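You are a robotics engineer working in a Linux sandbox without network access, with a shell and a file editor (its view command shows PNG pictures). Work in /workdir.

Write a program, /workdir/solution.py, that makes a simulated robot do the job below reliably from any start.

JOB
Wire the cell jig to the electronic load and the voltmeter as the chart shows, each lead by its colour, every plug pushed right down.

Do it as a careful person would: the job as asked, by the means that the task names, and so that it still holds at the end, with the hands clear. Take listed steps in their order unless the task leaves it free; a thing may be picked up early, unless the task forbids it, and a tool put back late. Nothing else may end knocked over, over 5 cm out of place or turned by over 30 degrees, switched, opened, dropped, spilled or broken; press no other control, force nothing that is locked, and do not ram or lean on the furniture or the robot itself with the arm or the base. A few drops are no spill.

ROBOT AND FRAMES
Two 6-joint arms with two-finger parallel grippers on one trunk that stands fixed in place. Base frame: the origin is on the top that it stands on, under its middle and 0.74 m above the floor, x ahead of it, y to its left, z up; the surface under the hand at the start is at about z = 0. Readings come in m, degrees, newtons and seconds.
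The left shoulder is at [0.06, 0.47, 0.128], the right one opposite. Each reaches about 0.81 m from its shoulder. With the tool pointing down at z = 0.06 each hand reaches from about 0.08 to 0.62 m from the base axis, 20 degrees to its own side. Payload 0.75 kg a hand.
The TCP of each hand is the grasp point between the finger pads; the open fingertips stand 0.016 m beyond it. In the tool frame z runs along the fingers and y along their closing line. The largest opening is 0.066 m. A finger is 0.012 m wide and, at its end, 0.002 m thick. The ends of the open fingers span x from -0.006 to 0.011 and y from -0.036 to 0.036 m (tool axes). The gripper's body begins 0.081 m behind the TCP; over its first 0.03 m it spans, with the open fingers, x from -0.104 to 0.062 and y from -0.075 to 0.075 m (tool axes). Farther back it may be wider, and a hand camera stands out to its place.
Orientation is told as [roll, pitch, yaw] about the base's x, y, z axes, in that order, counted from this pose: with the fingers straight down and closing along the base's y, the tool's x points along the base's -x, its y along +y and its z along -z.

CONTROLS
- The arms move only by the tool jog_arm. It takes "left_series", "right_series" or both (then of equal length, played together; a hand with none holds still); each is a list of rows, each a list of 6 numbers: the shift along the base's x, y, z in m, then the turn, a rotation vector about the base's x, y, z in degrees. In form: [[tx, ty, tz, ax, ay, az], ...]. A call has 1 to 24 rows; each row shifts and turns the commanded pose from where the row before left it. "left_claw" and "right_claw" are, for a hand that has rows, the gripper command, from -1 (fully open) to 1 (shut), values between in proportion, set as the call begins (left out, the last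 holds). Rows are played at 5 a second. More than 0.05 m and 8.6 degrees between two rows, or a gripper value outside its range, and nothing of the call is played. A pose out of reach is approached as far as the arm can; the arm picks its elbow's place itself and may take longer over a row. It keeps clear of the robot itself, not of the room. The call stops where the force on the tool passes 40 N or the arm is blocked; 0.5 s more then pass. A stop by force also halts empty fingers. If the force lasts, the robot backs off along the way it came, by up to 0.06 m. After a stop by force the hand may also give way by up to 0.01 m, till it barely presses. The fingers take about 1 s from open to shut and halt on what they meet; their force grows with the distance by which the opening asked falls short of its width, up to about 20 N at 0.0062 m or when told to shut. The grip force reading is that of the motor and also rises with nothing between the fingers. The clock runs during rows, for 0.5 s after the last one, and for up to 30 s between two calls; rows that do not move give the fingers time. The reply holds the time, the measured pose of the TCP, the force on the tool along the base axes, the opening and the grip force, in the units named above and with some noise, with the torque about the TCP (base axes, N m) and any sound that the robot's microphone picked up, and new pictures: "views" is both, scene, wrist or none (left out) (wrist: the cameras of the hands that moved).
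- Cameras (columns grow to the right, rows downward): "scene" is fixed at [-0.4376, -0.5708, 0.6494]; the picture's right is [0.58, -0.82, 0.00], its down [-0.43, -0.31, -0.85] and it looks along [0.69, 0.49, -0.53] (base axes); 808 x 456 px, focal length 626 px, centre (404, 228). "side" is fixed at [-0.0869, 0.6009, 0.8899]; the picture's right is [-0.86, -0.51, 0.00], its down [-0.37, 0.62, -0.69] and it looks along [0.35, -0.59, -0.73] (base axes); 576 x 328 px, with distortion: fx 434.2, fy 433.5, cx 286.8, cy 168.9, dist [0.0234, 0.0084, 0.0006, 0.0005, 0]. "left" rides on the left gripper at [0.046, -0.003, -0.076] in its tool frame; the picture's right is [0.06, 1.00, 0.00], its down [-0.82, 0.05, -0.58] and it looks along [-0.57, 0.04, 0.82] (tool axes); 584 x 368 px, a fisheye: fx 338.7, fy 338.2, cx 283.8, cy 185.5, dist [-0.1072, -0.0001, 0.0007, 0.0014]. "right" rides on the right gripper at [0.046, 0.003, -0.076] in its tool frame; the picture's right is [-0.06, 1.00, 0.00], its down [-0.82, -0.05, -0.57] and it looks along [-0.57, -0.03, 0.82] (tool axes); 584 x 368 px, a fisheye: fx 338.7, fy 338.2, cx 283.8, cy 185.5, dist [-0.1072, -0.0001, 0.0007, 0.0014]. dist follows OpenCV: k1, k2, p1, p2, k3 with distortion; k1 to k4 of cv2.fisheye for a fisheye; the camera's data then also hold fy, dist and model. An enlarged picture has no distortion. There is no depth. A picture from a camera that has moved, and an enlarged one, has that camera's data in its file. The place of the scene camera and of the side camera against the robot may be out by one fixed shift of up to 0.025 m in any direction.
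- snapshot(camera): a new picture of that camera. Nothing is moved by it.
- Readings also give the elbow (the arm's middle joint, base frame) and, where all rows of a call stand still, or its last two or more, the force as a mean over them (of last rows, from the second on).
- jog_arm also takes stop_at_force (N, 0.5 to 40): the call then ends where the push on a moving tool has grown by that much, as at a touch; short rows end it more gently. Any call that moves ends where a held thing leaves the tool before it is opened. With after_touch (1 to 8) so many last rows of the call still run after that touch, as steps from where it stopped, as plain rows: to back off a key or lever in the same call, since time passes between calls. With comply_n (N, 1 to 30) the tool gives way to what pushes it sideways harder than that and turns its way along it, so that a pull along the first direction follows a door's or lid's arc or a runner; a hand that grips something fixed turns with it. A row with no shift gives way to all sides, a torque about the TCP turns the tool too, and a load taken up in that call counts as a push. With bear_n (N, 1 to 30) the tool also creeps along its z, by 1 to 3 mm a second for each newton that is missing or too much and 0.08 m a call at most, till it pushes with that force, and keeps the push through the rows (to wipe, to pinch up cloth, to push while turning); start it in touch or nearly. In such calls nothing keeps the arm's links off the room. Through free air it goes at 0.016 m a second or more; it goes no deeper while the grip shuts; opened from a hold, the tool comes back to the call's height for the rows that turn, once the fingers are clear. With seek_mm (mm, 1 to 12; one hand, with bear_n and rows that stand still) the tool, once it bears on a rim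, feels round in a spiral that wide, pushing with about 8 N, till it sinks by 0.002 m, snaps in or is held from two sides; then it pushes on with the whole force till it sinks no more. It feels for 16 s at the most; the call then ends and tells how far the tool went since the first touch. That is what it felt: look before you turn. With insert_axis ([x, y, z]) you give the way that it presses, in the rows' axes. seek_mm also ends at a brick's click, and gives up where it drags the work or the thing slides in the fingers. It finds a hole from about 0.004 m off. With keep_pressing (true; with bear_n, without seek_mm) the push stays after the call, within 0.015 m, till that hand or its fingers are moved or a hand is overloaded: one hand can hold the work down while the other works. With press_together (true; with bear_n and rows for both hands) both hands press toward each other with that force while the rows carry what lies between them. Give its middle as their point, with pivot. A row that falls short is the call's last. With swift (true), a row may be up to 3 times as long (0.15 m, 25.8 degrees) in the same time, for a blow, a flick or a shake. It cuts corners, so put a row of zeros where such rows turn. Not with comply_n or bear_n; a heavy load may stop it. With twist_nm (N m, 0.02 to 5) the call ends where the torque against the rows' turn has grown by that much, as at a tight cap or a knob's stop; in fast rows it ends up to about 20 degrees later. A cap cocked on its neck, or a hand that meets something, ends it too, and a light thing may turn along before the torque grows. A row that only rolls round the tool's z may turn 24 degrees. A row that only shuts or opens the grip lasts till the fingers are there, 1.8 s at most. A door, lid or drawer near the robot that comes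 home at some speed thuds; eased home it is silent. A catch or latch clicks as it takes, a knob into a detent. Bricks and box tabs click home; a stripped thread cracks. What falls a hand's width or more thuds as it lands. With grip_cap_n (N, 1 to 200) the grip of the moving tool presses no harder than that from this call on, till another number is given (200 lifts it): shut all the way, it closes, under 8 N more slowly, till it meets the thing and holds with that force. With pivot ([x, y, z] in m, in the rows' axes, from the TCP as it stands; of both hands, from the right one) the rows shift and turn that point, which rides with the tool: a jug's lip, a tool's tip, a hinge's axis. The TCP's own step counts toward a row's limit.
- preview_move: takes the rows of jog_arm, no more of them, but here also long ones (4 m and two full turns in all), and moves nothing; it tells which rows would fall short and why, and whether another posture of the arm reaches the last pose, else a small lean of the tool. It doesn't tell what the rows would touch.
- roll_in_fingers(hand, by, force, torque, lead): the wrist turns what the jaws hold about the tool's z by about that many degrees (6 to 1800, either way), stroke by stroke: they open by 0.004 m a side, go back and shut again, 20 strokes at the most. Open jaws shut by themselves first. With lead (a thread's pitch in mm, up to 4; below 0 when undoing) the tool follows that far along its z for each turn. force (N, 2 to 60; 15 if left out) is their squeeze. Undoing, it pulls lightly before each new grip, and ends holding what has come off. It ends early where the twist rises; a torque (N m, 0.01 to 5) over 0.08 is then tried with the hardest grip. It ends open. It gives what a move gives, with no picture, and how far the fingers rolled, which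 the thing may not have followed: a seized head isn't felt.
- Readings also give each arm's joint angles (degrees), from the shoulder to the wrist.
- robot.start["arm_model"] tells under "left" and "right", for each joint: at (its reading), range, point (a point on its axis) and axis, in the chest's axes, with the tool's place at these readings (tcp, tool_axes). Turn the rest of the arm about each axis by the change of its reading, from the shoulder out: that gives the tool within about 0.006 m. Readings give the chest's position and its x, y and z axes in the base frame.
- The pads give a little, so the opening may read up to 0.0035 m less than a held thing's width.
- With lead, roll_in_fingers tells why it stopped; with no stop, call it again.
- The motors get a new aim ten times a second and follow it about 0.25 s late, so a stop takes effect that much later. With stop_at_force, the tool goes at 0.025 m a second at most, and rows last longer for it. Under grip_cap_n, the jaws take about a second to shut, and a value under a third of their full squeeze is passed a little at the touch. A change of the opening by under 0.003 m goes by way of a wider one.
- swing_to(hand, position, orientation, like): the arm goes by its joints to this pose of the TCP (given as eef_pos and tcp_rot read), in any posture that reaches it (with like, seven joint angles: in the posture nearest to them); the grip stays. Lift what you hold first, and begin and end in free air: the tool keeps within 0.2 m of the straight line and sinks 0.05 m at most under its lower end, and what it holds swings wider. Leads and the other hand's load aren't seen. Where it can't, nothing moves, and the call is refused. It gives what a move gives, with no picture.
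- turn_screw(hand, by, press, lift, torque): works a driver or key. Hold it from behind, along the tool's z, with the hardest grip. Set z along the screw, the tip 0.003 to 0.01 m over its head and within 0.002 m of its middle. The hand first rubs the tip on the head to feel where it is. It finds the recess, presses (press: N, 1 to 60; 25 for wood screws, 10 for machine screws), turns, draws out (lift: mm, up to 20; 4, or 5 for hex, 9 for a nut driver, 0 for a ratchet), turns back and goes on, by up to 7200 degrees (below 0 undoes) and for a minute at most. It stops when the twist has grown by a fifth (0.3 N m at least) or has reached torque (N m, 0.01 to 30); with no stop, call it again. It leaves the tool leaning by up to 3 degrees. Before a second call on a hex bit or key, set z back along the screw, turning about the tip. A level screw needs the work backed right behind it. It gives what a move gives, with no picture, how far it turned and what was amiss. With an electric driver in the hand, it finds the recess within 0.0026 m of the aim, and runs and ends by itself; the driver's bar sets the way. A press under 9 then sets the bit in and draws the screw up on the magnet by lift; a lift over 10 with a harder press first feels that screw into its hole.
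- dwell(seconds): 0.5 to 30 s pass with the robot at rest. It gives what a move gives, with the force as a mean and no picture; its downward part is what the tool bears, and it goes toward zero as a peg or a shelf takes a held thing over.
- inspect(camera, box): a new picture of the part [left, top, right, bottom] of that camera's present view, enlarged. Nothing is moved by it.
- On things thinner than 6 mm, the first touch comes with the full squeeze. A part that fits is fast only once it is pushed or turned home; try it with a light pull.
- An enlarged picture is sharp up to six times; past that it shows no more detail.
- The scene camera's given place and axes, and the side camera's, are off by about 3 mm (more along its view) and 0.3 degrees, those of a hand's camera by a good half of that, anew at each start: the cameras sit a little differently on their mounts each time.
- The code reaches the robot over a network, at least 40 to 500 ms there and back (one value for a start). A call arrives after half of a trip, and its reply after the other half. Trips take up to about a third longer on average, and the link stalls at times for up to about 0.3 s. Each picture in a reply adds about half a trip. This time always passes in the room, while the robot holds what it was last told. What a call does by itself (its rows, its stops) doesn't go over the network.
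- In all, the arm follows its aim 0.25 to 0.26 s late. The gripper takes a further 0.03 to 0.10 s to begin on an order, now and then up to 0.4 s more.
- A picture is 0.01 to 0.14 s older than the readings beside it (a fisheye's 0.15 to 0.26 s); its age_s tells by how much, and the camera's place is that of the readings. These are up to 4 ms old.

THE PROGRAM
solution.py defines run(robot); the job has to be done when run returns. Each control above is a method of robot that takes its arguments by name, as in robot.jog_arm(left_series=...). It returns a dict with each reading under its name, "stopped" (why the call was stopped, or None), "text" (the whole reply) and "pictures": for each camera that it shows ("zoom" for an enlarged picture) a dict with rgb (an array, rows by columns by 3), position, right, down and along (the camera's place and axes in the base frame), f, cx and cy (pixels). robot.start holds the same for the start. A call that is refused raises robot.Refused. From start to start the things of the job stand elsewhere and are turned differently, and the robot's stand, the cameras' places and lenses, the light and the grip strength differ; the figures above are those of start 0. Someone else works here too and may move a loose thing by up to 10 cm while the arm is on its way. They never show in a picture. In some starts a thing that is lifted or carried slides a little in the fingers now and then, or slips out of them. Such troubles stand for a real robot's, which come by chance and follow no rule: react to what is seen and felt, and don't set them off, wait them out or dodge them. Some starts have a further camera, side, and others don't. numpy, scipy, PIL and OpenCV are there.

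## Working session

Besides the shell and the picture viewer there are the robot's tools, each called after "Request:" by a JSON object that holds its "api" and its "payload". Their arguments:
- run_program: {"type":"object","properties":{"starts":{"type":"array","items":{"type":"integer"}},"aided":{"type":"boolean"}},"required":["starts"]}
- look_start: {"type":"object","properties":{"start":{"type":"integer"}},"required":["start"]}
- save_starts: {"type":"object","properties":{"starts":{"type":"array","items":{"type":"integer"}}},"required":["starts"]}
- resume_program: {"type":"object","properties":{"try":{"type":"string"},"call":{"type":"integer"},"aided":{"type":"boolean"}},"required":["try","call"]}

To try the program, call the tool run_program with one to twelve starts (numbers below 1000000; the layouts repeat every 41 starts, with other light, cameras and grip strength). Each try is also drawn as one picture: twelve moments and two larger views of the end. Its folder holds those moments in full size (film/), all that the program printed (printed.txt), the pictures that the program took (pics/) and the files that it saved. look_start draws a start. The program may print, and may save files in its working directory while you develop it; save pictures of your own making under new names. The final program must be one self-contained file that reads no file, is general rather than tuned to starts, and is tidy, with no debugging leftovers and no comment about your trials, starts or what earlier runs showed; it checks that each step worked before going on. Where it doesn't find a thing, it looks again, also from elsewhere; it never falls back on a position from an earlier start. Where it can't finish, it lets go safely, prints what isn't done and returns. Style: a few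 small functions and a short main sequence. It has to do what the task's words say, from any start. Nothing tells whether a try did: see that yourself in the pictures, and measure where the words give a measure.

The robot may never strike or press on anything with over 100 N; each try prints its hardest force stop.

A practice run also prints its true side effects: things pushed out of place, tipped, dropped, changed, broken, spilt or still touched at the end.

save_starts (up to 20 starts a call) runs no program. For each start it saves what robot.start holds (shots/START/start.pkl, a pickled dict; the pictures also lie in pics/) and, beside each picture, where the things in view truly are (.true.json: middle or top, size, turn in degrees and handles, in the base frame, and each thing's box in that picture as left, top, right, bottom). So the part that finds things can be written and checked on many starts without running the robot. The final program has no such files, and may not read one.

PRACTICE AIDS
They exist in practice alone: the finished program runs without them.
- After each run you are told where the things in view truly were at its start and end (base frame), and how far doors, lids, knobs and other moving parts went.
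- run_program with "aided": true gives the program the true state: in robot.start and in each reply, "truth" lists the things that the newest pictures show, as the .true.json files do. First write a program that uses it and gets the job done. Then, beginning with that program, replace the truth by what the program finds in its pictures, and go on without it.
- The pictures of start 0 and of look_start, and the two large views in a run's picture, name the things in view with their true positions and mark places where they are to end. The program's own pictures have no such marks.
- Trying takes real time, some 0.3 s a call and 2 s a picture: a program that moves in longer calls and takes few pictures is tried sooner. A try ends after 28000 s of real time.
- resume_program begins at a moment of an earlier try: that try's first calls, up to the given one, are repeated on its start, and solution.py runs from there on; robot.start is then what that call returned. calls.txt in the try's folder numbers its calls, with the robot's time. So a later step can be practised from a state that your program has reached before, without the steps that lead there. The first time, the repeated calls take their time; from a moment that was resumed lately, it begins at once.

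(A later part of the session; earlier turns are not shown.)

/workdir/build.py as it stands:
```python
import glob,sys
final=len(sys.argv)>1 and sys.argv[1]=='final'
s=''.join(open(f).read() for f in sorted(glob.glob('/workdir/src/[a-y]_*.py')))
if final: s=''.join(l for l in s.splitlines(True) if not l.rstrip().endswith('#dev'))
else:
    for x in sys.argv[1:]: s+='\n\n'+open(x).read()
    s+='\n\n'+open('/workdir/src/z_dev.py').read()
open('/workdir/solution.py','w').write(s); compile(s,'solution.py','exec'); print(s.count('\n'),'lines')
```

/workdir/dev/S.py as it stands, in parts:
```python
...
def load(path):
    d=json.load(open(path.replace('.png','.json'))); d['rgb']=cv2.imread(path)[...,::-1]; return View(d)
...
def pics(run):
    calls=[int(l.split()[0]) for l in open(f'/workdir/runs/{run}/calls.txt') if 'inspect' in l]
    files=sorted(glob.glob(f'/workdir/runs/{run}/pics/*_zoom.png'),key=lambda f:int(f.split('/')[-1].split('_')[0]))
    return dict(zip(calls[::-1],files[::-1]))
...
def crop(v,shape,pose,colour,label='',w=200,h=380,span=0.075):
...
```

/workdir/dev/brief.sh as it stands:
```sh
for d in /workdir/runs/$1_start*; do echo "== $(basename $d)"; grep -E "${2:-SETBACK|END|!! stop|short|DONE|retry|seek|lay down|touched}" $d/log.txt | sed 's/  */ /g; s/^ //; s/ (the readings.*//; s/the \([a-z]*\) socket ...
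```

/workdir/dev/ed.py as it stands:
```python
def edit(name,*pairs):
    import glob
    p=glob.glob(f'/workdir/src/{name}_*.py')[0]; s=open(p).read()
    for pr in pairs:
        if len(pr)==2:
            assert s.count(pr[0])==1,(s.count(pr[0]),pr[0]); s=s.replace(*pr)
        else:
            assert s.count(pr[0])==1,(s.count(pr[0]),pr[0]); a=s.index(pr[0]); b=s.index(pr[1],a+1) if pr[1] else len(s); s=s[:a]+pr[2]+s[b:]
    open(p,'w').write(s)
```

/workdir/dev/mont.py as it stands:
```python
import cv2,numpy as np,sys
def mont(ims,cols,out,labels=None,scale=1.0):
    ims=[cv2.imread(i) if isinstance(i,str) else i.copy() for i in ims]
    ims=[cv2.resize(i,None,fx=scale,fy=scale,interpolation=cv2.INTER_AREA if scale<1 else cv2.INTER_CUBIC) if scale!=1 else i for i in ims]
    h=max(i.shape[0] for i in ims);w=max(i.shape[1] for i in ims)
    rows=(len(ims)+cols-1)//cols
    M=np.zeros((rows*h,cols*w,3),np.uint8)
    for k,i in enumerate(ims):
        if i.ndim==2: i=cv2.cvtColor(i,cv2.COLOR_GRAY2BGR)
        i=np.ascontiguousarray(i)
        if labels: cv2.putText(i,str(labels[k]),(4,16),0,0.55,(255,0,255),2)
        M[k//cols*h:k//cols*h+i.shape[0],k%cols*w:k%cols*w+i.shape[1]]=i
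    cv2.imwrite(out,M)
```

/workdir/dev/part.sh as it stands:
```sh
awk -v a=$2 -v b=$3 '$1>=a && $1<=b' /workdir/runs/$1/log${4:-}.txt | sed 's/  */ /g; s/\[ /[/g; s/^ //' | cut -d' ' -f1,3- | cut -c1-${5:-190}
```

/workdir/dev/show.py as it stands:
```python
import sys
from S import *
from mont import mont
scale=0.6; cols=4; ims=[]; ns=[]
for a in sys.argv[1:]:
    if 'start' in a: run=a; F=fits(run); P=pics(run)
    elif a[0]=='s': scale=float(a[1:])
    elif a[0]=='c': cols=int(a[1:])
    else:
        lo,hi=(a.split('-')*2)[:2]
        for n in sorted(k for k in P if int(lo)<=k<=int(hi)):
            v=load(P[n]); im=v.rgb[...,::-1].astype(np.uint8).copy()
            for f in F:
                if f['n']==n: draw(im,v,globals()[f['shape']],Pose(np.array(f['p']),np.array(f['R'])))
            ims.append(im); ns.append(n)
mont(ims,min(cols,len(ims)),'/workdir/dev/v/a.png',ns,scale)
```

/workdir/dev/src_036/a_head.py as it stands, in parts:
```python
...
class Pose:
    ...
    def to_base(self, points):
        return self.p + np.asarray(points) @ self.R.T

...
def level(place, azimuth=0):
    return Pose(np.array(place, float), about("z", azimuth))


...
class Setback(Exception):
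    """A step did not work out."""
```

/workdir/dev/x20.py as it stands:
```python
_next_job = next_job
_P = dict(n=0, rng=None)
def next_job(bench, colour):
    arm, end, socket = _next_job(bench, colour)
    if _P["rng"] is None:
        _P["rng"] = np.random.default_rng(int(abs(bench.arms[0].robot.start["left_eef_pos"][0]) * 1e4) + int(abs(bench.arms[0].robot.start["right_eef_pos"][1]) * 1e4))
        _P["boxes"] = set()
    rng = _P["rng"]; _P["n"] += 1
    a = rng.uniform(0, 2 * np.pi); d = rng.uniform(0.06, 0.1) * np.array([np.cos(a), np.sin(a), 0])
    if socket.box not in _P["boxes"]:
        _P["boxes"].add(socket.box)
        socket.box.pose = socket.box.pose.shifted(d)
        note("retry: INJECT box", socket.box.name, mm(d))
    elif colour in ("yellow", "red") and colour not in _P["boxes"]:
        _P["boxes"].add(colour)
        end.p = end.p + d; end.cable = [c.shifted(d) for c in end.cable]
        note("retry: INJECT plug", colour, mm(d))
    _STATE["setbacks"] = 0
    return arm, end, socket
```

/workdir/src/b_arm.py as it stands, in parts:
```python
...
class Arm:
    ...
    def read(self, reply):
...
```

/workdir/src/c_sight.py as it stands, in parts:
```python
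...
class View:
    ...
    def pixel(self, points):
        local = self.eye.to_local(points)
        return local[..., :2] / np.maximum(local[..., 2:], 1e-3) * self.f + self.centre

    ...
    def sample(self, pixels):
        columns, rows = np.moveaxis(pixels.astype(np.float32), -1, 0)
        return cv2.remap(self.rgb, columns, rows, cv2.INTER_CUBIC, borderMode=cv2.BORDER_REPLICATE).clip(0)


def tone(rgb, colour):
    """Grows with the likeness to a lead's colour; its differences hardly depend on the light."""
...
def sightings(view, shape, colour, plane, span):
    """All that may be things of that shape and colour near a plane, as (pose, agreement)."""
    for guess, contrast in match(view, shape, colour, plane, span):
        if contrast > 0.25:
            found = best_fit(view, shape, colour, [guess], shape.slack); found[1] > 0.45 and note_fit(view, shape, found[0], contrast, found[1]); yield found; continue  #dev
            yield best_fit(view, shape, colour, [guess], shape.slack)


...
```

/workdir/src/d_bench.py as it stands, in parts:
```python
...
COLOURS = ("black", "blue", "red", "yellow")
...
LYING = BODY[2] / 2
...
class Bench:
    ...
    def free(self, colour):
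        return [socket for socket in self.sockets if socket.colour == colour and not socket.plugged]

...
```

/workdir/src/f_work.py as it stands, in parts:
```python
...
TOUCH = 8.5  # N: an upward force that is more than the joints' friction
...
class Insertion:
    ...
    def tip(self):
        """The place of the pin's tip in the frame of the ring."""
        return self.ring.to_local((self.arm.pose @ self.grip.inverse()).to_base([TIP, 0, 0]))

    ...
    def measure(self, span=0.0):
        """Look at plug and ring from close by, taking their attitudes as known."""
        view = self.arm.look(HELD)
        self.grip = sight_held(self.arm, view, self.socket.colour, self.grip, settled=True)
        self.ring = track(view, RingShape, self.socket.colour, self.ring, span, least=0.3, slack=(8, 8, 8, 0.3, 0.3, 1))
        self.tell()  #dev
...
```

```bash
cd /workdir/dev && python - <<'EOF'
from ed import edit
edit('c',
('''def circle(radius, count):''','''def has_colour(view, points, colour):
    """Whether the points are of that colour outright: by contrast alone, blue and black pass for each other."""
    rgb = view.sample(view.pixel(points)[None])
    hues = {hue: np.percentile(tone(rgb, hue), 70) for hue in ("red", "yellow", "blue")}
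    return hues[colour] > 0.2 if colour in hues else max(hues.values()) < 0.35


def circle(radius, count):'''),
('''            if agreement - 0.025 * rarity > bar:''','''            if agreement - 0.025 * rarity > bar and has_colour(view, pose.to_base(shape.inside), colour):'''))
edit('d',
('''    def anchors(self, colour):''','''    def owner(self, colour, place):
        """The free socket that a ring at that place belongs to; a box in doubt may be some way off."""
        return min((socket for socket in self.free(colour) if socket.box.pose),
                   key=lambda socket: np.linalg.norm(socket.place - place) / (1 + 2 * socket.box.doubtful))

    def anchors(self, colour):'''),
('''        elif box.pose and (shifts := [place - socket.place for socket, place in seen
                                      if np.linalg.norm(place - socket.place) < 0.115]):
''','''        elif box.pose and (shifts := [place - socket.place for socket, place in seen
                                      if bench.owner(socket.colour, place) is socket
                                      and np.linalg.norm(place - socket.place) < 0.14]):
'''))
EOF
cat > t25.py <<'EOF'
"""sightings that has_colour rejects"""
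import sys,re,glob,pickle
import S
from S import *
from mont import mont
from multiprocessing import Pool
real=S.has_colour; S.has_colour=lambda *a:True
def one(d):
    run=d.split('/')[-1]; P=pics(run); out=[]; n_all=0
    L=open(d+'/log.txt').read()
    B={int(x) for x in re.findall(r'(\d+)\s+\S+ box ',L)}; G=sorted({int(x) for x in re.findall(r'(\d+)\s+\S+ plugs ',L)})[:3]
    for n in sorted(B|set(G)):
        v=load(P[n])
        for c in COLOURS:
            sh,plane,span,bar=(RingShape,level([0.35,v.eye.p[1],0.04]),0.22,0.8) if n in B else (PlugShape,level([0.22,v.eye.p[1],LYING]),0.3,0.46)
            for pose,q in sightings(v,sh,c,plane,span):
                if q>bar:
                    rgb=v.sample(v.pixel(pose.to_base(sh.inside))[None]); h={k:np.percentile(tone(rgb,k),70) for k in ('red','yellow','blue')}
                    ok=real(v,pose.to_base(sh.inside),c)
                    out.append((sh.name,c,h.get(c,max(h.values())),ok,None if ok else crop(v,sh,pose,c,'%s %d %s %.2f'%(run[-4:],n,c,q),160,200)))
    return out
if __name__=='__main__':
    with Pool(6) as P: R=sum(P.map(one,sorted(glob.glob('/workdir/runs/03[4-6]_*'))),[])
    for s in ('ring','plug'):
        for c in COLOURS:
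            A=[r for r in R if r[:2]==(s,c)]; print(s,c,len(A),'rejected',sum(not r[3] for r in A),np.percentile([r[2] for r in A],[0,2,50,98,100]).round(2))
    ims=[r[4] for r in R if not r[3]][:24]
    if ims: mont(ims,min(8,len(ims)),'/workdir/dev/v/a.png',['']*len(ims),1)
EOF
time python t25.py
```

```text
ring black 225 rejected 78 [0.01 0.01 0.08 0.86 0.97]
ring blue 165 rejected 0 [0.58 0.61 0.78 0.93 0.97]
ring red 137 rejected 0 [0.77 0.8  0.95 1.08 1.1 ]
ring yellow 158 rejected 0 [0.84 0.94 1.11 1.39 1.51]
plug black 121 rejected 1 [0.01 0.01 0.06 0.17 0.68]
plug blue 106 rejected 0 [0.64 0.65 0.76 0.87 0.88]
plug red 90 rejected 0 [0.82 0.82 0.92 1.03 1.07]
plug yellow 62 rejected 0 [0.93 0.96 1.04 1.34 1.41]
real	1m21.392s
user	2m37.216s
sys	0m3.205s
```

View /workdir/dev/v/a.png

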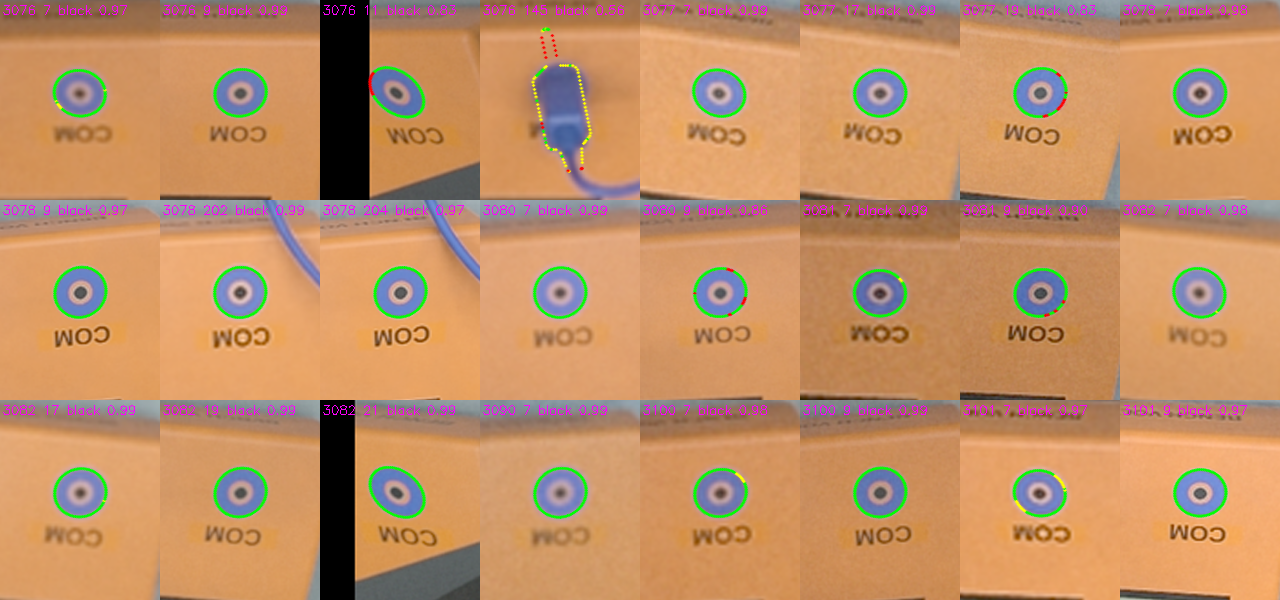

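```bash
cd /workdir/dev && python - <<'EOF'
from ed import edit
edit('d',
('''    def owner(self, colour, place):''','''    def anchors(self, colour):''','''    def is_partner(self, socket, place):
        """Whether a ring at that place is not this socket's, but that of the other one of its colour."""
        return any(np.linalg.norm((other.place - place)[:2]) < 0.065
                   for other in self.free(socket.colour) if other is not socket and other.box.pose)

'''),
('''                                      if bench.owner(socket.colour, place) is socket
''','''                                      if not bench.is_partner(socket, place)
'''))
edit('f',
('''        nearest = min(self.bench.free''','''    def measure(self''','''        if self.bench.is_partner(self.socket, self.ring.p):
            self.ring = level(self.socket.place)
            raise Setback(f"took another ring for that of {self.socket}")

'''))
EOF
cd ..; sh dev/brief.sh 039 'force on the tool|blocked|out of reach|left the tool' 230 | cut -c1-230 | head -40
```

```text
== 039_start5126
124 mv l 20 [376.5 -7.7 93.2] trail [-5.4 5.2 2.4] F [-4.2 6.3 0.8] w 66.0 q [-54 62 14 -6 107 91] !! None None ['left hand out of reach, approached as far as the arm can: row 19 (row 19: the arm is stretched; short by 0.007 m and
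== 039_start5127
== 039_start5128
== 039_start5130
38 mv l 6 [239.7 270.4 26.8] trail [-6.8 -5.6 13.5] F [-0.1 -1.2 -5.3] w 28.8 q [-63 16 119 21 76 26] !! the force on the tool passed its limit at 40 N
219 mv r 4 [244.5 -262.7 27.5] trail [-2.4 2.7 17.2] F [-2.6 -3. 5.7] w 28.6 q [ 64 10 124 -24 66 -34] !! the force on the tool passed its limit at 42 N
== 039_start5131
== 039_start5132
806 mv l 10 [293.0 -94.9 82.3] trail [-53.5 -47.9 70.7] F [-1.3 3.2 -1.2] w 12.9 q [-81 40 74 65 53 -95] !! the force on the tool passed its limit at 40 N
== 039_start5140
46 mv l 7 [236.5 310.6 29.9] trail [-6.0 -5.3 14.5] F [-2.2 -0.7 1.2] w 27.7 q [-60 11 126 22 74 23] !! the force on the tool passed its limit at 42 N
== 039_start5145
64 mv l 6 [283.7 220.3 41.3] trail [-0.0 -4.7 35.3] F [-0.6 0.3 1.5] w 27.8 q [-50 28 94 4 92 2] !! the force on the tool passed its limit at 47 N
== 039_start5146
== 039_start5150
290 mv r 6 [320.9 -87.7 98.1] trail [-20.8 40.9 62.3] F [-0.5 0.6 -0.3] w 12.7 q [ 76 16 117 -84 52 125] !! the force on the tool passed its limit at 40 N
319 mv r 6 [320.7 -89.9 98.4] trail [-10.3 45.9 64.2] F [ 0.4 2.9 -0.2] w 12.7 q [ 76 16 118 -84 53 126] !! the force on the tool passed its limit at 40 N
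337 mv r 6 [320.1 -88.9 98.4] trail [-11.6 45.6 62.1] F [-0.7 0.9 0.5] w 12.7 q [ 76 16 118 -85 53 126] !! the force on the tool passed its limit at 42 N
1116 mv l 5 [112.5 116.6 36.0] trail [-8.9 -1.9 28.4] F [ 2.2 -6.2 2.3] w 27.9 q [-70 26 98 -22 83 -35] !! the force on the tool passed its limit at 41 N
== 039_start5153
== 039_start5161
241 mv r 9 [279.3 53.5 91.4] trail [-43.9 47.4 83.7] F [-0.7 0.1 -0.2] w 13.0 q [ 80 28 95 -74 40 101] !! the force on the tool passed its limit at 40 N
274 mv r 8 [277.8 51.8 88.8] trail [-43.4 52.1 77.2] F [-0.1 -0.7 0.7] w 13.0 q [ 80 28 96 -78 40 106] !! the force on the tool passed its limit at 40 N
```

```bash
cd /workdir && sh dev/part.sh 039_start5126 120 126 2 260 | grep -v track; grep '"n": 124' runs/039_start5126/moves.jsonl; sh dev/part.sh 039_start5161 228 243 2 200; sh dev/part.sh 039_start5161 270 275 2 200; cd dev; python show.py 039_start5161 232 234 236 238 240 273 s0.5 c3
```

```text
120 mv l 8 [301.5 82.6 338.6] trail [1.5 2.6 -1.4] F [-6.3 15.6 -13.7] w 66.0 q [-64 22 39 15 111 -57]
122 mv l 5 [201.9 155.9 340.8] trail [1.9 -4.1 0.8] F [6.7 -11.5 8.1] w 66.0 q [-58 6 62 -15 120 -65]
123 plugs yellow 1 [339.9 8.0 6.9] 30 q0.58
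123 option the yellow socket of the jig left 0.2 0.2
123 retry: INJECT plug yellow [71.4 -4.4 0.0]
123 pick left cost 22.4 (126, -8, 0) [411.2 3.6 6.9]
124 mv l 20 [376.5 -7.7 93.2] trail [-5.4 5.2 2.4] F [-4.2 6.3 0.8] w 66.0 q [-54 62 14 -6 107 91] !! None None ['left hand out of reach, approached as far as the arm can: row 19 (row 19: the arm is stretched; short by 0.007 m and 3.0 degrees)']
125 retry: cable [380.8 -13.8 6.9] (85, 0, 0) 44
126 mv l 5 [329.5 15.5 79.4] trail [2.4 3.3 -8.4] F [10.7 -17. 0.4] w 33.8 q [-58 40 58 -5 84 105]
{"n": 124, "arm": "left", "aim": [-54.60095370167034, 58.63385776508122, 20.54370158694732, -5.074247571886216, 101.26711218838432, 94.61253391159207], "q": [-54.3658516000274, 61.688469250152394, 14.118100159820543, -6.332750506793062, 107.11408810168949, 91.26950755179355], "F": [-4.2, 6.3, 0.8], "M": [-0.22, -0.1, 0.02]}
228 mv r 4 [281.5 49.7 109.8] trail [-8.8 -4.5 4.0] F [-4.3 -9.1 1.9] w 13.0 q [79 25 95 -70 40 98]
229 mv r 3 [282.8 55.9 92.2] trail [-12.5 2.3 10.8] F [-4.3 -7.5 6.4] w 13.0 q [80 28 94 -73 40 101]
230 track ring blue 0.59 [296.6 52.6 35.4] ypr[-0 -0.9 0.7] moved [-0.6 -4.6 -0.2]
230 ins q0.59 tip [3.4 11.0 14.4] tilt [0.8 0.5] held q0.30 tip[-1.8 0.6 -1.4] ypr[0 -0.3 0.0] F [-4.3 -7.5 6.4] TRUE [0.297, 0.061, 0.076] tilt 4
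231 mv r 2 [281.4 53.2 92.1] trail [-16.8 10.3 8.4] F [-0.1 16.7 3.3] w 13.0 q [80 28 95 -74 40 102]
232 track ring blue 0.60 [296.5 52.4 35.2] ypr[-0 -0.8 0.6] moved [-0.1 -0.1 -0.2]
232 ins q0.60 tip [0.9 9.7 14.6] tilt [0.9 1.1] held q0.30 tip[-1.8 0.6 -1.4] ypr[0 -0.3 0.0] F [-0.1 16.7 3.3] TRUE [0.296, 0.059, 0.076] tilt 4
233 mv r 3 [281.0 52.6 91.9] trail [-21.1 18.9 34.2] F [-1.7 6.4 16.1] w 13.0 q [80 28 95 -75 40 103]
234 track ring blue 0.61 [296.1 52.5 35.0] ypr[-0 -0.8 0.5] moved [-0.4 0.1 -0.2]
234 ins q0.61 tip [0.5 9.3 14.5] tilt [1.4 1. ] held q0.29 tip[-1.8 0.6 -1.4] ypr[0 -0.3 0.0] F [-1.7 6.4 16.1] TRUE [0.295, 0.058, 0.076] tilt 5
235 mv r 2 [280.4 52.6 91.5] trail [-26.5 25.7 45.0] F [-4.8 4.4 22.9] w 13.0 q [80 28 95 -74 40 102]
236 track ring blue 0.62 [296.0 52.6 34.8] ypr[-0 -0.8 0.4] moved [-0.1 0.1 -0.2]
236 ins q0.62 tip [-0.1 9.0 14.3] tilt [1.4 0.6] held q0.29 tip[-1.8 0.6 -1.4] ypr[0 -0.3 0.0] F [-4.8 4.4 22.9] TRUE [0.295, 0.058, 0.076] tilt 5
237 mv r 6 [279.9 52.4 91.3] trail [-32.4 32.1 62.8] F [-7.7 -3.2 32.9] w 13.0 q [80 28 95 -74 40 103]
238 track ring blue 0.64 [295.8 52.7 35.0] ypr[-0 -0.7 0.3] moved [-0.2 0.2 0.2]
238 ins q0.64 tip [-0.4 9.1 14.3] tilt [1.5 1. ] held q0.28 tip[-1.8 0.6 -1.4] ypr[0 -0.3 0.0] F [-7.7 -3.2 32.9] TRUE [0.295, 0.058, 0.076] tilt 5
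239 mv r 8 [279.4 52.8 90.6] trail [-38.4 38.7 72.0] F [-9.2 -2.7 38.1] w 13.0 q [80 28 95 -74 40 101]
240 track ring blue 0.65 [295.9 52.8 34.6] ypr[-0 -0.7 0.2] moved [0.0 0.0 -0.3]
240 ins q0.65 tip [-0.8 9.0 13.8] tilt [1.2 0.1] held q0.35 tip[-1.8 0.6 -1.4] ypr[0 -0.3 0.0] F [-9.2 -2.7 38.1] TRUE [0.294, 0.058, 0.076] tilt 4
241 mv r 9 [279.3 53.5 91.4] trail [-43.9 47.4 83.7] F [-0.7 0.1 -0.2] w 13.0 q [80 28 95 -74 40 101] !! stopped in row 4 (right hand): the force on the tool passed its limit at 40 N (the readings are
241 retry: suppressed the right arm did not get where it was sent
242 mv r 2 [276.6 51.1 103.6] trail [-2.7 -2.4 -12.8] F [1.3 0.8 -7.2] w 13.0 q [80 26 94 -69 41 95]
243 mv r 3 [232.0 17.0 117.8] trail [1.5 2.4 -4.1] F [1.5 10.9 -5. ] w 13.0 q [86 19 103 -69 46 101]
270 mv r 6 [279.5 51.8 89.8] trail [-31.4 39.0 59.7] F [-7.3 4.5 32.8] w 13.0 q [80 28 97 -79 40 108]
271 track ring blue 0.61 [295.9 52.3 34.7] ypr[-0 -0.7 0.0] moved [-0.2 0.0 -0.1]
271 ins q0.61 tip [0.2 9.1 13.7] tilt [1.4 1. ] held q0.33 tip[-1.6 0.6 -0.6] ypr[-0 1.9 0.1] F [-7.3 4.5 32.8] TRUE [0.294, 0.058, 0.076] tilt 5
272 mv r 8 [278.9 51.6 88.6] trail [-37.0 45.5 67.8] F [-7.9 3.1 35.8] w 13.0 q [80 28 96 -78 40 106]
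273 track ring blue 0.60 [295.6 52.2 34.7] ypr[-0 -0.7 0.0] moved [-0.4 -0.1 0.0]
273 ins q0.60 tip [-0.7 8.5 13.3] tilt [1.1 0.1] held q0.29 tip[-0.8 0.6 -0.6] ypr[0 1.9 0.1] F [-7.9 3.1 35.8] TRUE [0.294, 0.057, 0.076] tilt 4
274 mv r 8 [277.8 51.8 88.8] trail [-43.4 52.1 77.2] F [-0.1 -0.7 0.7] w 13.0 q [80 28 96 -78 40 106] !! stopped in row 8 (right hand): the force on the tool passed its limit at 40 N (the readings are
274 retry: suppressed the right arm did not get where it was sent
275 mv r 2 [275.2 49.5 98.6] trail [-2.6 -2.3 -15.2] F [0.6 0.2 -7. ] w 13.0 q [80 26 96 -73 41 100]
275 spot cost 2.4
275 lay down at [100.0 -120.0 6.9] ypr[-138 0.0 0.0]
```

View /workdir/dev/v/a.png

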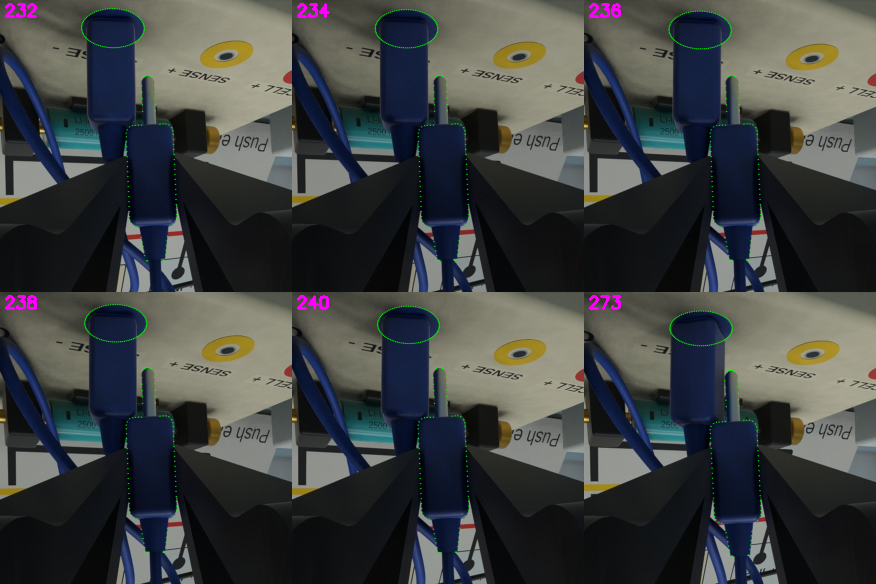

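```bash
cd /workdir/dev && python - <<'EOF'
from ed import edit
edit('d',
('''                   for other in self.free(socket.colour) if other is not socket and other.box.pose)''',
 '''                   for other in self.sockets if other.colour == socket.colour and other is not socket and other.box.pose)'''))
edit('d',
('''        return any(np.linalg.norm((other.place - place)[:2]) < 0.065
                   for other in self.sockets if other.colour''','''        return any(np.linalg.norm((other.place - place)[:2]) < 0.065 for other in self.sockets
                   if other.colour'''))
edit('f',
('''            if self.entered:
                return
            sink =''','''            if self.entered:
                return
            if self.tip[2] > 0.007 and self.arm.force[2] > 2 * TOUCH:
                raise Setback(f"something stands in the way to {self.socket}")
            sink ='''))
EOF
sed -i 's/    _STATE\["setbacks"\] = 0/    if _P["n"] == 1: _STATE["setbacks"] = -5/' x20.py; cd ..; python build.py dev/x20.py
```

```text
1404 lines
```

Request:
{"api": "run_program", "payload": {"starts": [5128,5132,5150,5161,5162,5163], "aided": true}}

```text
start 5128: the program ran to its end; ended at 773 s after 505 calls; force stops 0; side effects: none; picture: runs/040_start5128/film.png
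truly, at the start (base frame, m): red test lead middle [0.175, 0.109, 0.003]; red banana plug middle [0.173, 0.332, 0.007], turned -97.0 degrees; red banana plug middle [0.177, -0.115, 0.007], turned -98.0 degrees; black test lead middle [0.293, 0.046, 0.003]; black banana plug middle [0.292, 0.269, 0.007], turned -97.0 degrees; black banana plug middle [0.295, -0.178, 0.007], turned -98.0 degrees; yellow test lead middle [0.157, -0.057, 0.003]; yellow banana plug middle [0.141, 0.165, 0.007], turned -93.0 degrees; yellow banana plug middle [0.173, -0.28, 0.007], turned -94.0 degrees; blue test lead middle [0.243, 0.081, 0.003]; blue banana plug middle [0.235, 0.304, 0.007], turned -95.0 degrees; blue banana plug middle [0.251, -0.143, 0.007], turned -96.0 degrees; bench voltmeter middle [0.39, -0.171, 0.02], turned -91.0 degrees; electronic load middle [0.392, 0.226, 0.023], turned -87.0 degrees; cell test jig middle [0.392, 0.025, 0.029], turned -90.0 degrees; wiring chart middle [0.577, 0.067, 0.133], turned -90.0 degrees
truly, at the end (base frame, m): red test lead middle [0.34, 0.193, 0.071]; red banana plug middle [0.349, 0.249, 0.058], turned 180.0 degrees; red banana plug middle [0.35, 0.091, 0.046], turned 1.0 degrees; black test lead middle [0.396, 0.08, 0.137]; black banana plug middle [0.351, 0.198, 0.058], turned -165.0 degrees; black banana plug middle [0.35, -0.041, 0.046], turned -10.0 degrees; yellow test lead middle [0.353, -0.063, 0.083]; yellow banana plug middle [0.35, 0.047, 0.046], turned 176.0 degrees; yellow banana plug middle [0.348, -0.196, 0.052], turned -4.0 degrees; blue test lead middle [0.398, -0.063, 0.143]; blue banana plug middle [0.35, 0.003, 0.046], turned 166.0 degrees; blue banana plug middle [0.349, -0.146, 0.052], turned 20.0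 degrees; green terminal plug middle [0.275, 0.483, 0.019], turned -90.0 degrees; cell sensing card middle [0.333, 0.483, 0.026], turned -90.0 degrees; silver knob middle [0.21, 0.523, 0.014], turned 90.0 degrees; electronic load middle [0.392, 0.226, 0.023], turned -87.0 degrees

start 5132: the program ran to its end; ended at 709 s after 498 calls; force stops 0; side effects: none; picture: runs/040_start5132/film.png
truly, at the start (base frame, m): red test lead middle [0.148, -0.065, 0.003]; red banana plug middle [0.149, 0.158, 0.007], turned -98.0 degrees; red banana plug middle [0.147, -0.289, 0.007], turned -99.0 degrees; black test lead middle [0.23, -0.081, 0.003]; black banana plug middle [0.227, 0.143, 0.007], turned -89.0 degrees; black banana plug middle [0.228, -0.305, 0.007], turned -87.0 degrees; yellow test lead middle [0.125, 0.011, 0.003]; yellow banana plug middle [0.137, 0.235, 0.007], turned -101.0 degrees; yellow banana plug middle [0.112, -0.212, 0.007], turned -102.0 degrees; blue test lead middle [0.214, -0.157, 0.003]; blue banana plug middle [0.21, 0.066, 0.007], turned -92.0 degrees; blue banana plug middle [0.219, -0.381, 0.007], turned -96.0 degrees; red clock module middle [0.345, 0.463, 0.016], turned 90.0 degrees; cell sensing card middle [0.345, 0.383, 0.026], turned 90.0 degrees; blue relay middle [0.283, 0.463, 0.024], turned -90.0 degrees; cell sensing card middle [0.283, 0.383, 0.026], turned -90.0 degrees
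truly, at the end (base frame, m): red test lead middle [0.354, 0.047, 0.102]; red banana plug middle [0.283, 0.147, 0.058], turned -179.0 degrees; red banana plug middle [0.3, -0.009, 0.046], turned -15.0 degrees; black test lead middle [0.353, -0.012, 0.109]; black banana plug middle [0.287, 0.097, 0.058], turned 161.0 degrees; black banana plug middle [0.3, -0.141, 0.046], turned 0.0 degrees; yellow test lead middle [0.319, -0.184, 0.149]; yellow banana plug middle [0.3, -0.053, 0.046], turned 180.0 degrees; yellow banana plug middle [0.295, -0.304, 0.052], turned 1.0 degrees; blue test lead middle [0.335, -0.182, 0.158]; blue banana plug middle [0.3, -0.097, 0.046], turned 177.0 degrees; blue banana plug middle [0.299, -0.254, 0.052], turned -4.0 degrees; cell sensing card middle [0.283, 0.383, 0.026], turned -90.0 degrees; green terminal plug middle [0.225, 0.383, 0.019], turned -90.0 degrees; cell sensing card middle [0.345, 0.383, 0.026], turned 90.0 degrees; silver knob middle [0.16, 0.423, 0.014], turned 90.0 degrees

start 5150: the program ran to its end; ended at 671 s after 506 calls; force stops 0; side effects: none; picture: runs/040_start5150/film.png
truly, at the start (base frame, m): red test lead middle [0.194, 0.15, 0.003]; red banana plug middle [0.249, 0.367, 0.007], turned -98.0 degrees; red banana plug middle [0.133, -0.065, 0.007], turned -105.0 degrees; black test lead middle [0.286, 0.061, 0.003]; black banana plug middle [0.28, 0.284, 0.007], turned -96.0 degrees; black banana plug middle [0.293, -0.163, 0.007], turned -97.0 degrees; yellow test lead middle [0.141, -0.018, 0.003]; yellow banana plug middle [0.135, 0.205, 0.007], turned -111.0 degrees; yellow banana plug middle [0.14, -0.241, 0.007], turned -110.0 degrees; blue test lead middle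 [0.206, 0.063, 0.003]; blue banana plug middle [0.221, 0.286, 0.007], turned -99.0 degrees; blue banana plug middle [0.192, -0.161, 0.007], turned -101.0 degrees; bench voltmeter middle [0.386, -0.129, 0.02], turned -90.0 degrees; cell test jig middle [0.392, 0.075, 0.029], turned -90.0 degrees; wiring chart middle [0.574, 0.079, 0.133], turned -91.0 degrees; electronic load middle [0.389, 0.29, 0.023], turned -88.0 degrees
truly, at the end (base frame, m): red test lead middle [0.353, 0.216, 0.059]; red banana plug middle [0.347, 0.313, 0.058], turned -172.0 degrees; red banana plug middle [0.35, 0.141, 0.046], turned 4.0 degrees; black test lead middle [0.4, 0.151, 0.085]; black banana plug middle [0.349, 0.263, 0.058], turned -67.0 degrees; black banana plug middle [0.35, 0.009, 0.046], turned -4.0 degrees; yellow test lead middle [0.346, -0.012, 0.08]; yellow banana plug middle [0.35, 0.097, 0.046], turned -176.0 degrees; yellow banana plug middle [0.343, -0.156, 0.052], turned 2.0 degrees; blue test lead middle [0.386, -0.035, 0.154]; blue banana plug middle [0.35, 0.053, 0.046], turned 169.0 degrees; blue banana plug middle [0.342, -0.106, 0.052], turned -24.0 degrees; electronic load middle [0.39, 0.29, 0.023], turned -88.0 degrees; green terminal plug middle [0.275, 0.533, 0.019], turned -90.0 degrees; cell sensing card middle [0.333, 0.533, 0.026], turned -90.0 degrees; silver knob middle [0.21, 0.573, 0.014], turned 90.0 degrees

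start 5161: the program ran to its end; ended at 707 s after 474 calls; force stops 0; side effects: none; picture: runs/040_start5161/film.png
truly, at the start (base frame, m): red test lead middle [0.166, -0.017, 0.003]; red banana plug middle [0.153, 0.206, 0.007], turned -94.0 degrees; red banana plug middle [0.178, -0.24, 0.007], turned -95.0 degrees; black test lead middle [0.241, -0.011, 0.003]; black banana plug middle [0.228, 0.212, 0.007], turned -94.0 degrees; black banana plug middle [0.254, -0.234, 0.007], turned -95.0 degrees; yellow test lead middle [0.099, 0.039, 0.003]; yellow banana plug middle [0.085, 0.262, 0.007], turned -94.0 degrees; yellow banana plug middle [0.113, -0.184, 0.007], turned -95.0 degrees; blue test lead middle [0.184, 0.158, 0.003]; blue banana plug middle [0.174, 0.381, 0.007], turned -95.0 degrees; blue banana plug middle [0.193, -0.066, 0.007], turned -96.0 degrees; bench voltmeter middle [0.339, -0.118, 0.02], turned -98.0 degrees; electronic load middle [0.327, 0.294, 0.023], turned -89.0 degrees; cell test jig middle [0.342, 0.075, 0.029], turned -90.0 degrees; wiring chart middle [0.524, 0.075, 0.133], turned -90.0 degrees
truly, at the end (base frame, m): red test lead middle [0.342, 0.212, 0.128]; red banana plug middle [0.285, 0.318, 0.058], turned -164.0 degrees; red banana plug middle [0.3, 0.141, 0.046], turned 23.0 degrees; black test lead middle [0.344, 0.143, 0.126]; black banana plug middle [0.286, 0.268, 0.058], turned -165.0 degrees; black banana plug middle [0.3, 0.009, 0.046], turned 19.0 degrees; yellow test lead middle [0.3, -0.041, 0.098]; yellow banana plug middle [0.3, 0.097, 0.046], turned 180.0 degrees; yellow banana plug middle [0.293, -0.137, 0.052], turned -1.0 degrees; blue test lead middle [0.278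, 0.012, 0.053]; blue banana plug middle [0.3, 0.053, 0.046], turned 160.0 degrees; blue banana plug middle [0.301, -0.087, 0.052], turned 28.0 degrees; electronic load middle [0.327, 0.294, 0.023], turned -89.0 degrees; cell sensing card middle [0.283, 0.533, 0.026], turned -90.0 degrees; green terminal plug middle [0.225, 0.533, 0.019], turned -90.0 degrees; cell sensing card middle [0.345, 0.533, 0.026], turned 90.0 degrees

start 5162: the program ran to its end; ended at 645 s after 504 calls; force stops 1, the hardest at 40 N; side effects: none; picture: runs/040_start5162/film.png
truly, at the start (base frame, m): red test lead middle [0.175, 0.118, 0.003]; red banana plug middle [0.188, 0.341, 0.007], turned -101.0 degrees; red banana plug middle [0.161, -0.106, 0.007], turned -102.0 degrees; black test lead middle [0.237, 0.029, 0.003]; black banana plug middle [0.229, 0.252, 0.007], turned -95.0 degrees; black banana plug middle [0.246, -0.194, 0.007], turned -96.0 degrees; yellow test lead middle [0.07, 0.019, 0.003]; yellow banana plug middle [0.064, 0.242, 0.007], turned -96.0 degrees; yellow banana plug middle [0.077, -0.205, 0.007], turned -97.0 degrees; blue test lead middle [0.216, -0.061, 0.003]; blue banana plug middle [0.186, 0.161, 0.007], turned -90.0 degrees; blue banana plug middle [0.245, -0.283, 0.007], turned -91.0 degrees; electronic load middle [0.325, 0.252, 0.023], turned -90.0 degrees; cell test jig middle [0.342, 0.025, 0.029], turned -90.0 degrees; bench voltmeter middle [0.344, -0.188, 0.02], turned -91.0 degrees; wiring chart middle [0.523, 0.032, 0.133], turned -90.0 degrees
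truly, at the end (base frame, m): red test lead middle [0.288, 0.179, 0.058]; red banana plug middle [0.283, 0.277, 0.058], turned -168.0 degrees; red banana plug middle [0.3, 0.091, 0.046], turned 1.0 degrees; black test lead middle [0.333, 0.085, 0.132]; black banana plug middle [0.283, 0.227, 0.058], turned -177.0 degrees; black banana plug middle [0.3, -0.041, 0.046], turned -36.0 degrees; yellow test lead middle [0.33, -0.091, 0.142]; yellow banana plug middle [0.3, 0.047, 0.046], turned -179.0 degrees; yellow banana plug middle [0.302, -0.212, 0.052], turned 0.0 degrees; blue test lead middle [0.35, -0.081, 0.146]; blue banana plug middle [0.3, 0.003, 0.046], turned 178.0 degrees; blue banana plug middle [0.302, -0.162, 0.052], turned 0.0 degrees; electronic load middle [0.325, 0.252, 0.023], turned -90.0 degrees; cell sensing card middle [0.283, 0.483, 0.026], turned -90.0 degrees; green terminal plug middle [0.225, 0.483, 0.019], turned -90.0 degrees; bench voltmeter middle [0.344, -0.188, 0.02], turned -91.0 degrees

start 5163: the program ran to its end; ended at 850 s after 493 calls; force stops 1, the hardest at 44 N; side effects: none; picture: runs/040_start5163/film.png
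truly, at the start (base frame, m): red test lead middle [0.193, -0.051, 0.003]; red banana plug middle [0.166, 0.17, 0.007], turned -81.0 degrees; red banana plug middle [0.23, -0.272, 0.007], turned -135.0 degrees; black test lead middle [0.283, -0.142, 0.003]; black banana plug middle [0.284, 0.082, 0.007], turned -98.0 degrees; black banana plug middle [0.282, -0.365, 0.007], turned -99.0 degrees; yellow test lead middle [0.165, -0.05, 0.004]; yellow banana plug middle [0.218, 0.165, 0.007], turned -9.0 degrees; yellow banana plug middle [0.142, -0.269, 0.007], turned 175.0 degrees; blue test lead middle [0.216, -0.198, 0.003]; blue banana plug middle [0.236, 0.025, 0.007], turned -119.0 degrees; blue banana plug middle [0.197, -0.42, 0.007], turned -127.0 degrees; blue relay middle [0.333, 0.413, 0.024], turned -90.0 degrees; red clock module middle [0.395, 0.413, 0.016], turned 90.0 degrees; bench voltmeter middle [0.377, -0.344, 0.02], turned -86.0 degrees; cell sensing card middle [0.395, 0.333, 0.026], turned 90.0 degrees
truly, at the end (base frame, m): red test lead middle [0.331, 0.04, 0.053]; red banana plug middle [0.339, 0.122, 0.058], turned -180.0 degrees; red banana plug middle [0.35, -0.059, 0.046], turned -16.0 degrees; black test lead middle [0.394, -0.068, 0.119]; black banana plug middle [0.337, 0.072, 0.058], turned 180.0 degrees; black banana plug middle [0.35, -0.191, 0.046], turned -21.0 degrees; yellow test lead middle [0.366, -0.24, 0.145]; yellow banana plug middle [0.35, -0.103, 0.046], turned 177.0 degrees; yellow banana plug middle [0.337, -0.372, 0.052], turned -17.0 degrees; blue test lead middle [0.402, -0.249, 0.128]; blue banana plug middle [0.35, -0.147, 0.046], turned 178.0 degrees; blue banana plug middle [0.334, -0.322, 0.052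], turned -22.0 degrees; green terminal plug middle [0.275, 0.333, 0.019], turned -90.0 degrees; silver knob middle [0.21, 0.373, 0.014], turned 90.0 degrees; cell sensing card middle [0.333, 0.333, 0.026], turned -90.0 degrees; yellow blade fuse middle [0.275, 0.413, 0.018], turned -90.0 degrees
```

```bash
cd /workdir && cp -r src dev/src_040 && python build.py final && grep -n "note\|#dev\|_STATE\|\.q\b\|open(\|truth\|start [0-9]\|trial" solution.py; awk 'length>120' solution.py; python - <<'EOF'
import ast,re,builtins
s=open('/workdir/solution.py').read(); t=ast.parse(s)
names=[n.id for n in ast.walk(t) if isinstance(n,ast.Name) and isinstance(n.ctx,ast.Load)]+[n.attr for n in ast.walk(t) if isinstance(n,ast.Attribute)]
defs=[n.name for n in ast.walk(t) if isinstance(n,(ast.FunctionDef,ast.ClassDef))]+[n.id for n in ast.walk(t) if isinstance(n,ast.Name) and isinstance(n.ctx,ast.Store)]+[a.arg for n in ast.walk(t) if isinstance(n,ast.arguments) for a in n.args+[x for x in (n.vararg,n.kwarg) if x]+n.kwonlyargs]+[(a.asname or a.name) for n in ast.walk(t) if isinstance(n,(ast.Import,ast.ImportFrom)) for a in n.names]+[n.name for n in ast.walk(t) if isinstance(n,ast.ExceptHandler) and n.name]
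print('unused',set(defs)-set(names)); print('undefined',{n.id for n in ast.walk(t) if isinstance(n,ast.Name)}-set(defs)-set(dir(builtins)))
print('blank runs',[s[:m.start()].count('\n') for m in re.finditer(r'\n{4,}',s)], 'def spacing',[s[:m.start()].count('\n') for m in re.finditer(r'[^\n]\n\n?(def|class) ',s) if '---' not in s[m.start()-60:m.start()] and '@' not in s[:m.start()+1].split('\n')[-1]])
print(sorted(((n.end_lineno-n.lineno+1,n.name) for n in ast.walk(t) if isinstance(n,ast.FunctionDef)),reverse=True)[:6])
EOF
sed -n '/^def plug_in/,$p' solution.py
```

```text
1300 lines
434:    Each round lets many trial steps settle on their nearest edges and takes the best.
437:    prior, trials = np.diag(spread ** -2), np.random.default_rng(0).normal(size=(40, 6))
443:        steps = trials @ np.linalg.inv(np.linalg.cholesky(slopes.T @ slopes / len(points) / (reach / 4) ** 2 + prior))
735:    """Look for the loose plugs of one lead, longer where they are unclear, and note the others that come into view."""
unused {'run', '_', '__matmul__', '__init__', '__str__'}
undefined set()
blank runs [] def spacing []
[(25, 'plug_in'), (25, 'fit'), (23, 'locate_boxes'), (21, 'sight_held'), (20, 'edge_offsets'), (19, 'take_cable')]
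def plug_in(bench, colour):
    """Take one end of a lead to its socket, or at least to where it can be gripped for that."""
    check_boxes(bench)
    arm, end, socket = next_job(bench, colour)
    socket.box.doubtful = True
    grip = insertion = None
    try:
        grip = pick_up(bench, arm, colour, end)
        if holding(arm) and (insertion := plan_insertion(bench, arm, socket, grip)):
            bench.misses[arm, socket, round(insertion.azimuth / 30)] += 1
            insertion.set_in()
            insertion.seat()
            socket.home = True
            socket.box.doubtful = np.linalg.norm((insertion.ring.p - socket.place)[:2]) > 0.04
            bench.misses.clear()
    finally:
        if insertion and insertion.entered:
            socket.plugged = True
            insertion.leave()
        else:
            with suppress(Setback):
                if grip and arm.width > 0.001:
                    lay_down(bench, arm, socket, grip)
            arm.grip(GRIP_OPENING)
        rise(arm)


def count_crossings(bench, colours):
    """How often each lead is seen to pass under something, in a view from either side."""
    crossings, x = Counter(), 0.55 * bench.jig.pose.p[0]
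    with suppress(Setback):
        for view in itertools.islice(overviews(bench, [(x, 0.12), (x, -0.16)]), 2):
            crossings.update(colour for colour in colours for end in loose_ends(bench, view, colour)
                             if is_crossed(view, colour, end.cable))
    return crossings


def working_order(bench):
    """The leads in turn: a long reach across the jig before a plug stands in its way, but none from under another."""
    waiting = ["black", "blue"] + (["yellow", "red"] if bench.jig.pose.p[1] < 0 else ["red", "yellow"])
    crossings = Counter(waiting)
    while waiting:
        if crossings[waiting[0]] and len(waiting) > 1:
            crossings = count_crossings(bench, waiting)
        colour = min(waiting, key=lambda each: crossings[each])
        waiting.remove(colour)
        yield colour


def attempt(step, *arguments):
    """Run a step and tell whether it worked."""
    try:
        step(*arguments)
        return True
    except Setback as setback:
        print(f"Setback: {setback}.")
        return False


def connect(bench, colour):
    """Plug in what is still loose of one lead."""
    bench.fumbles.clear()
    for _ in range(8):
        if bench.free(colour):
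            attempt(plug_in, bench, colour)


def run(robot):
    bench = Bench(robot)
    for arm in sorted(bench.arms, key=lambda arm: -abs(arm.pose.p[1])):
        attempt(park, arm)
    if any(attempt(find_boxes, bench, bench.boxes) for _ in range(3)):
        for colour in itertools.chain(working_order(bench), 2 * COLOURS):
            connect(bench, colour)
    for arm in bench.arms:
        attempt(park, arm)
    for socket in bench.sockets:
        if not socket.home:
            print(f"Not done: {socket} has no plug pushed right down.")
```

```bash
cd /workdir && sed -i 's/many trial steps/many scattered steps/; s/prior, trials = /prior, scatter = /; s/steps = trials @/steps = scatter @/' src/c_sight.py && python build.py final && awk 'length>120' solution.py; md5sum solution.py
```

```text
1300 lines
5f8cd620460dd2fccc5f7e8963e980b7  solution.py
```

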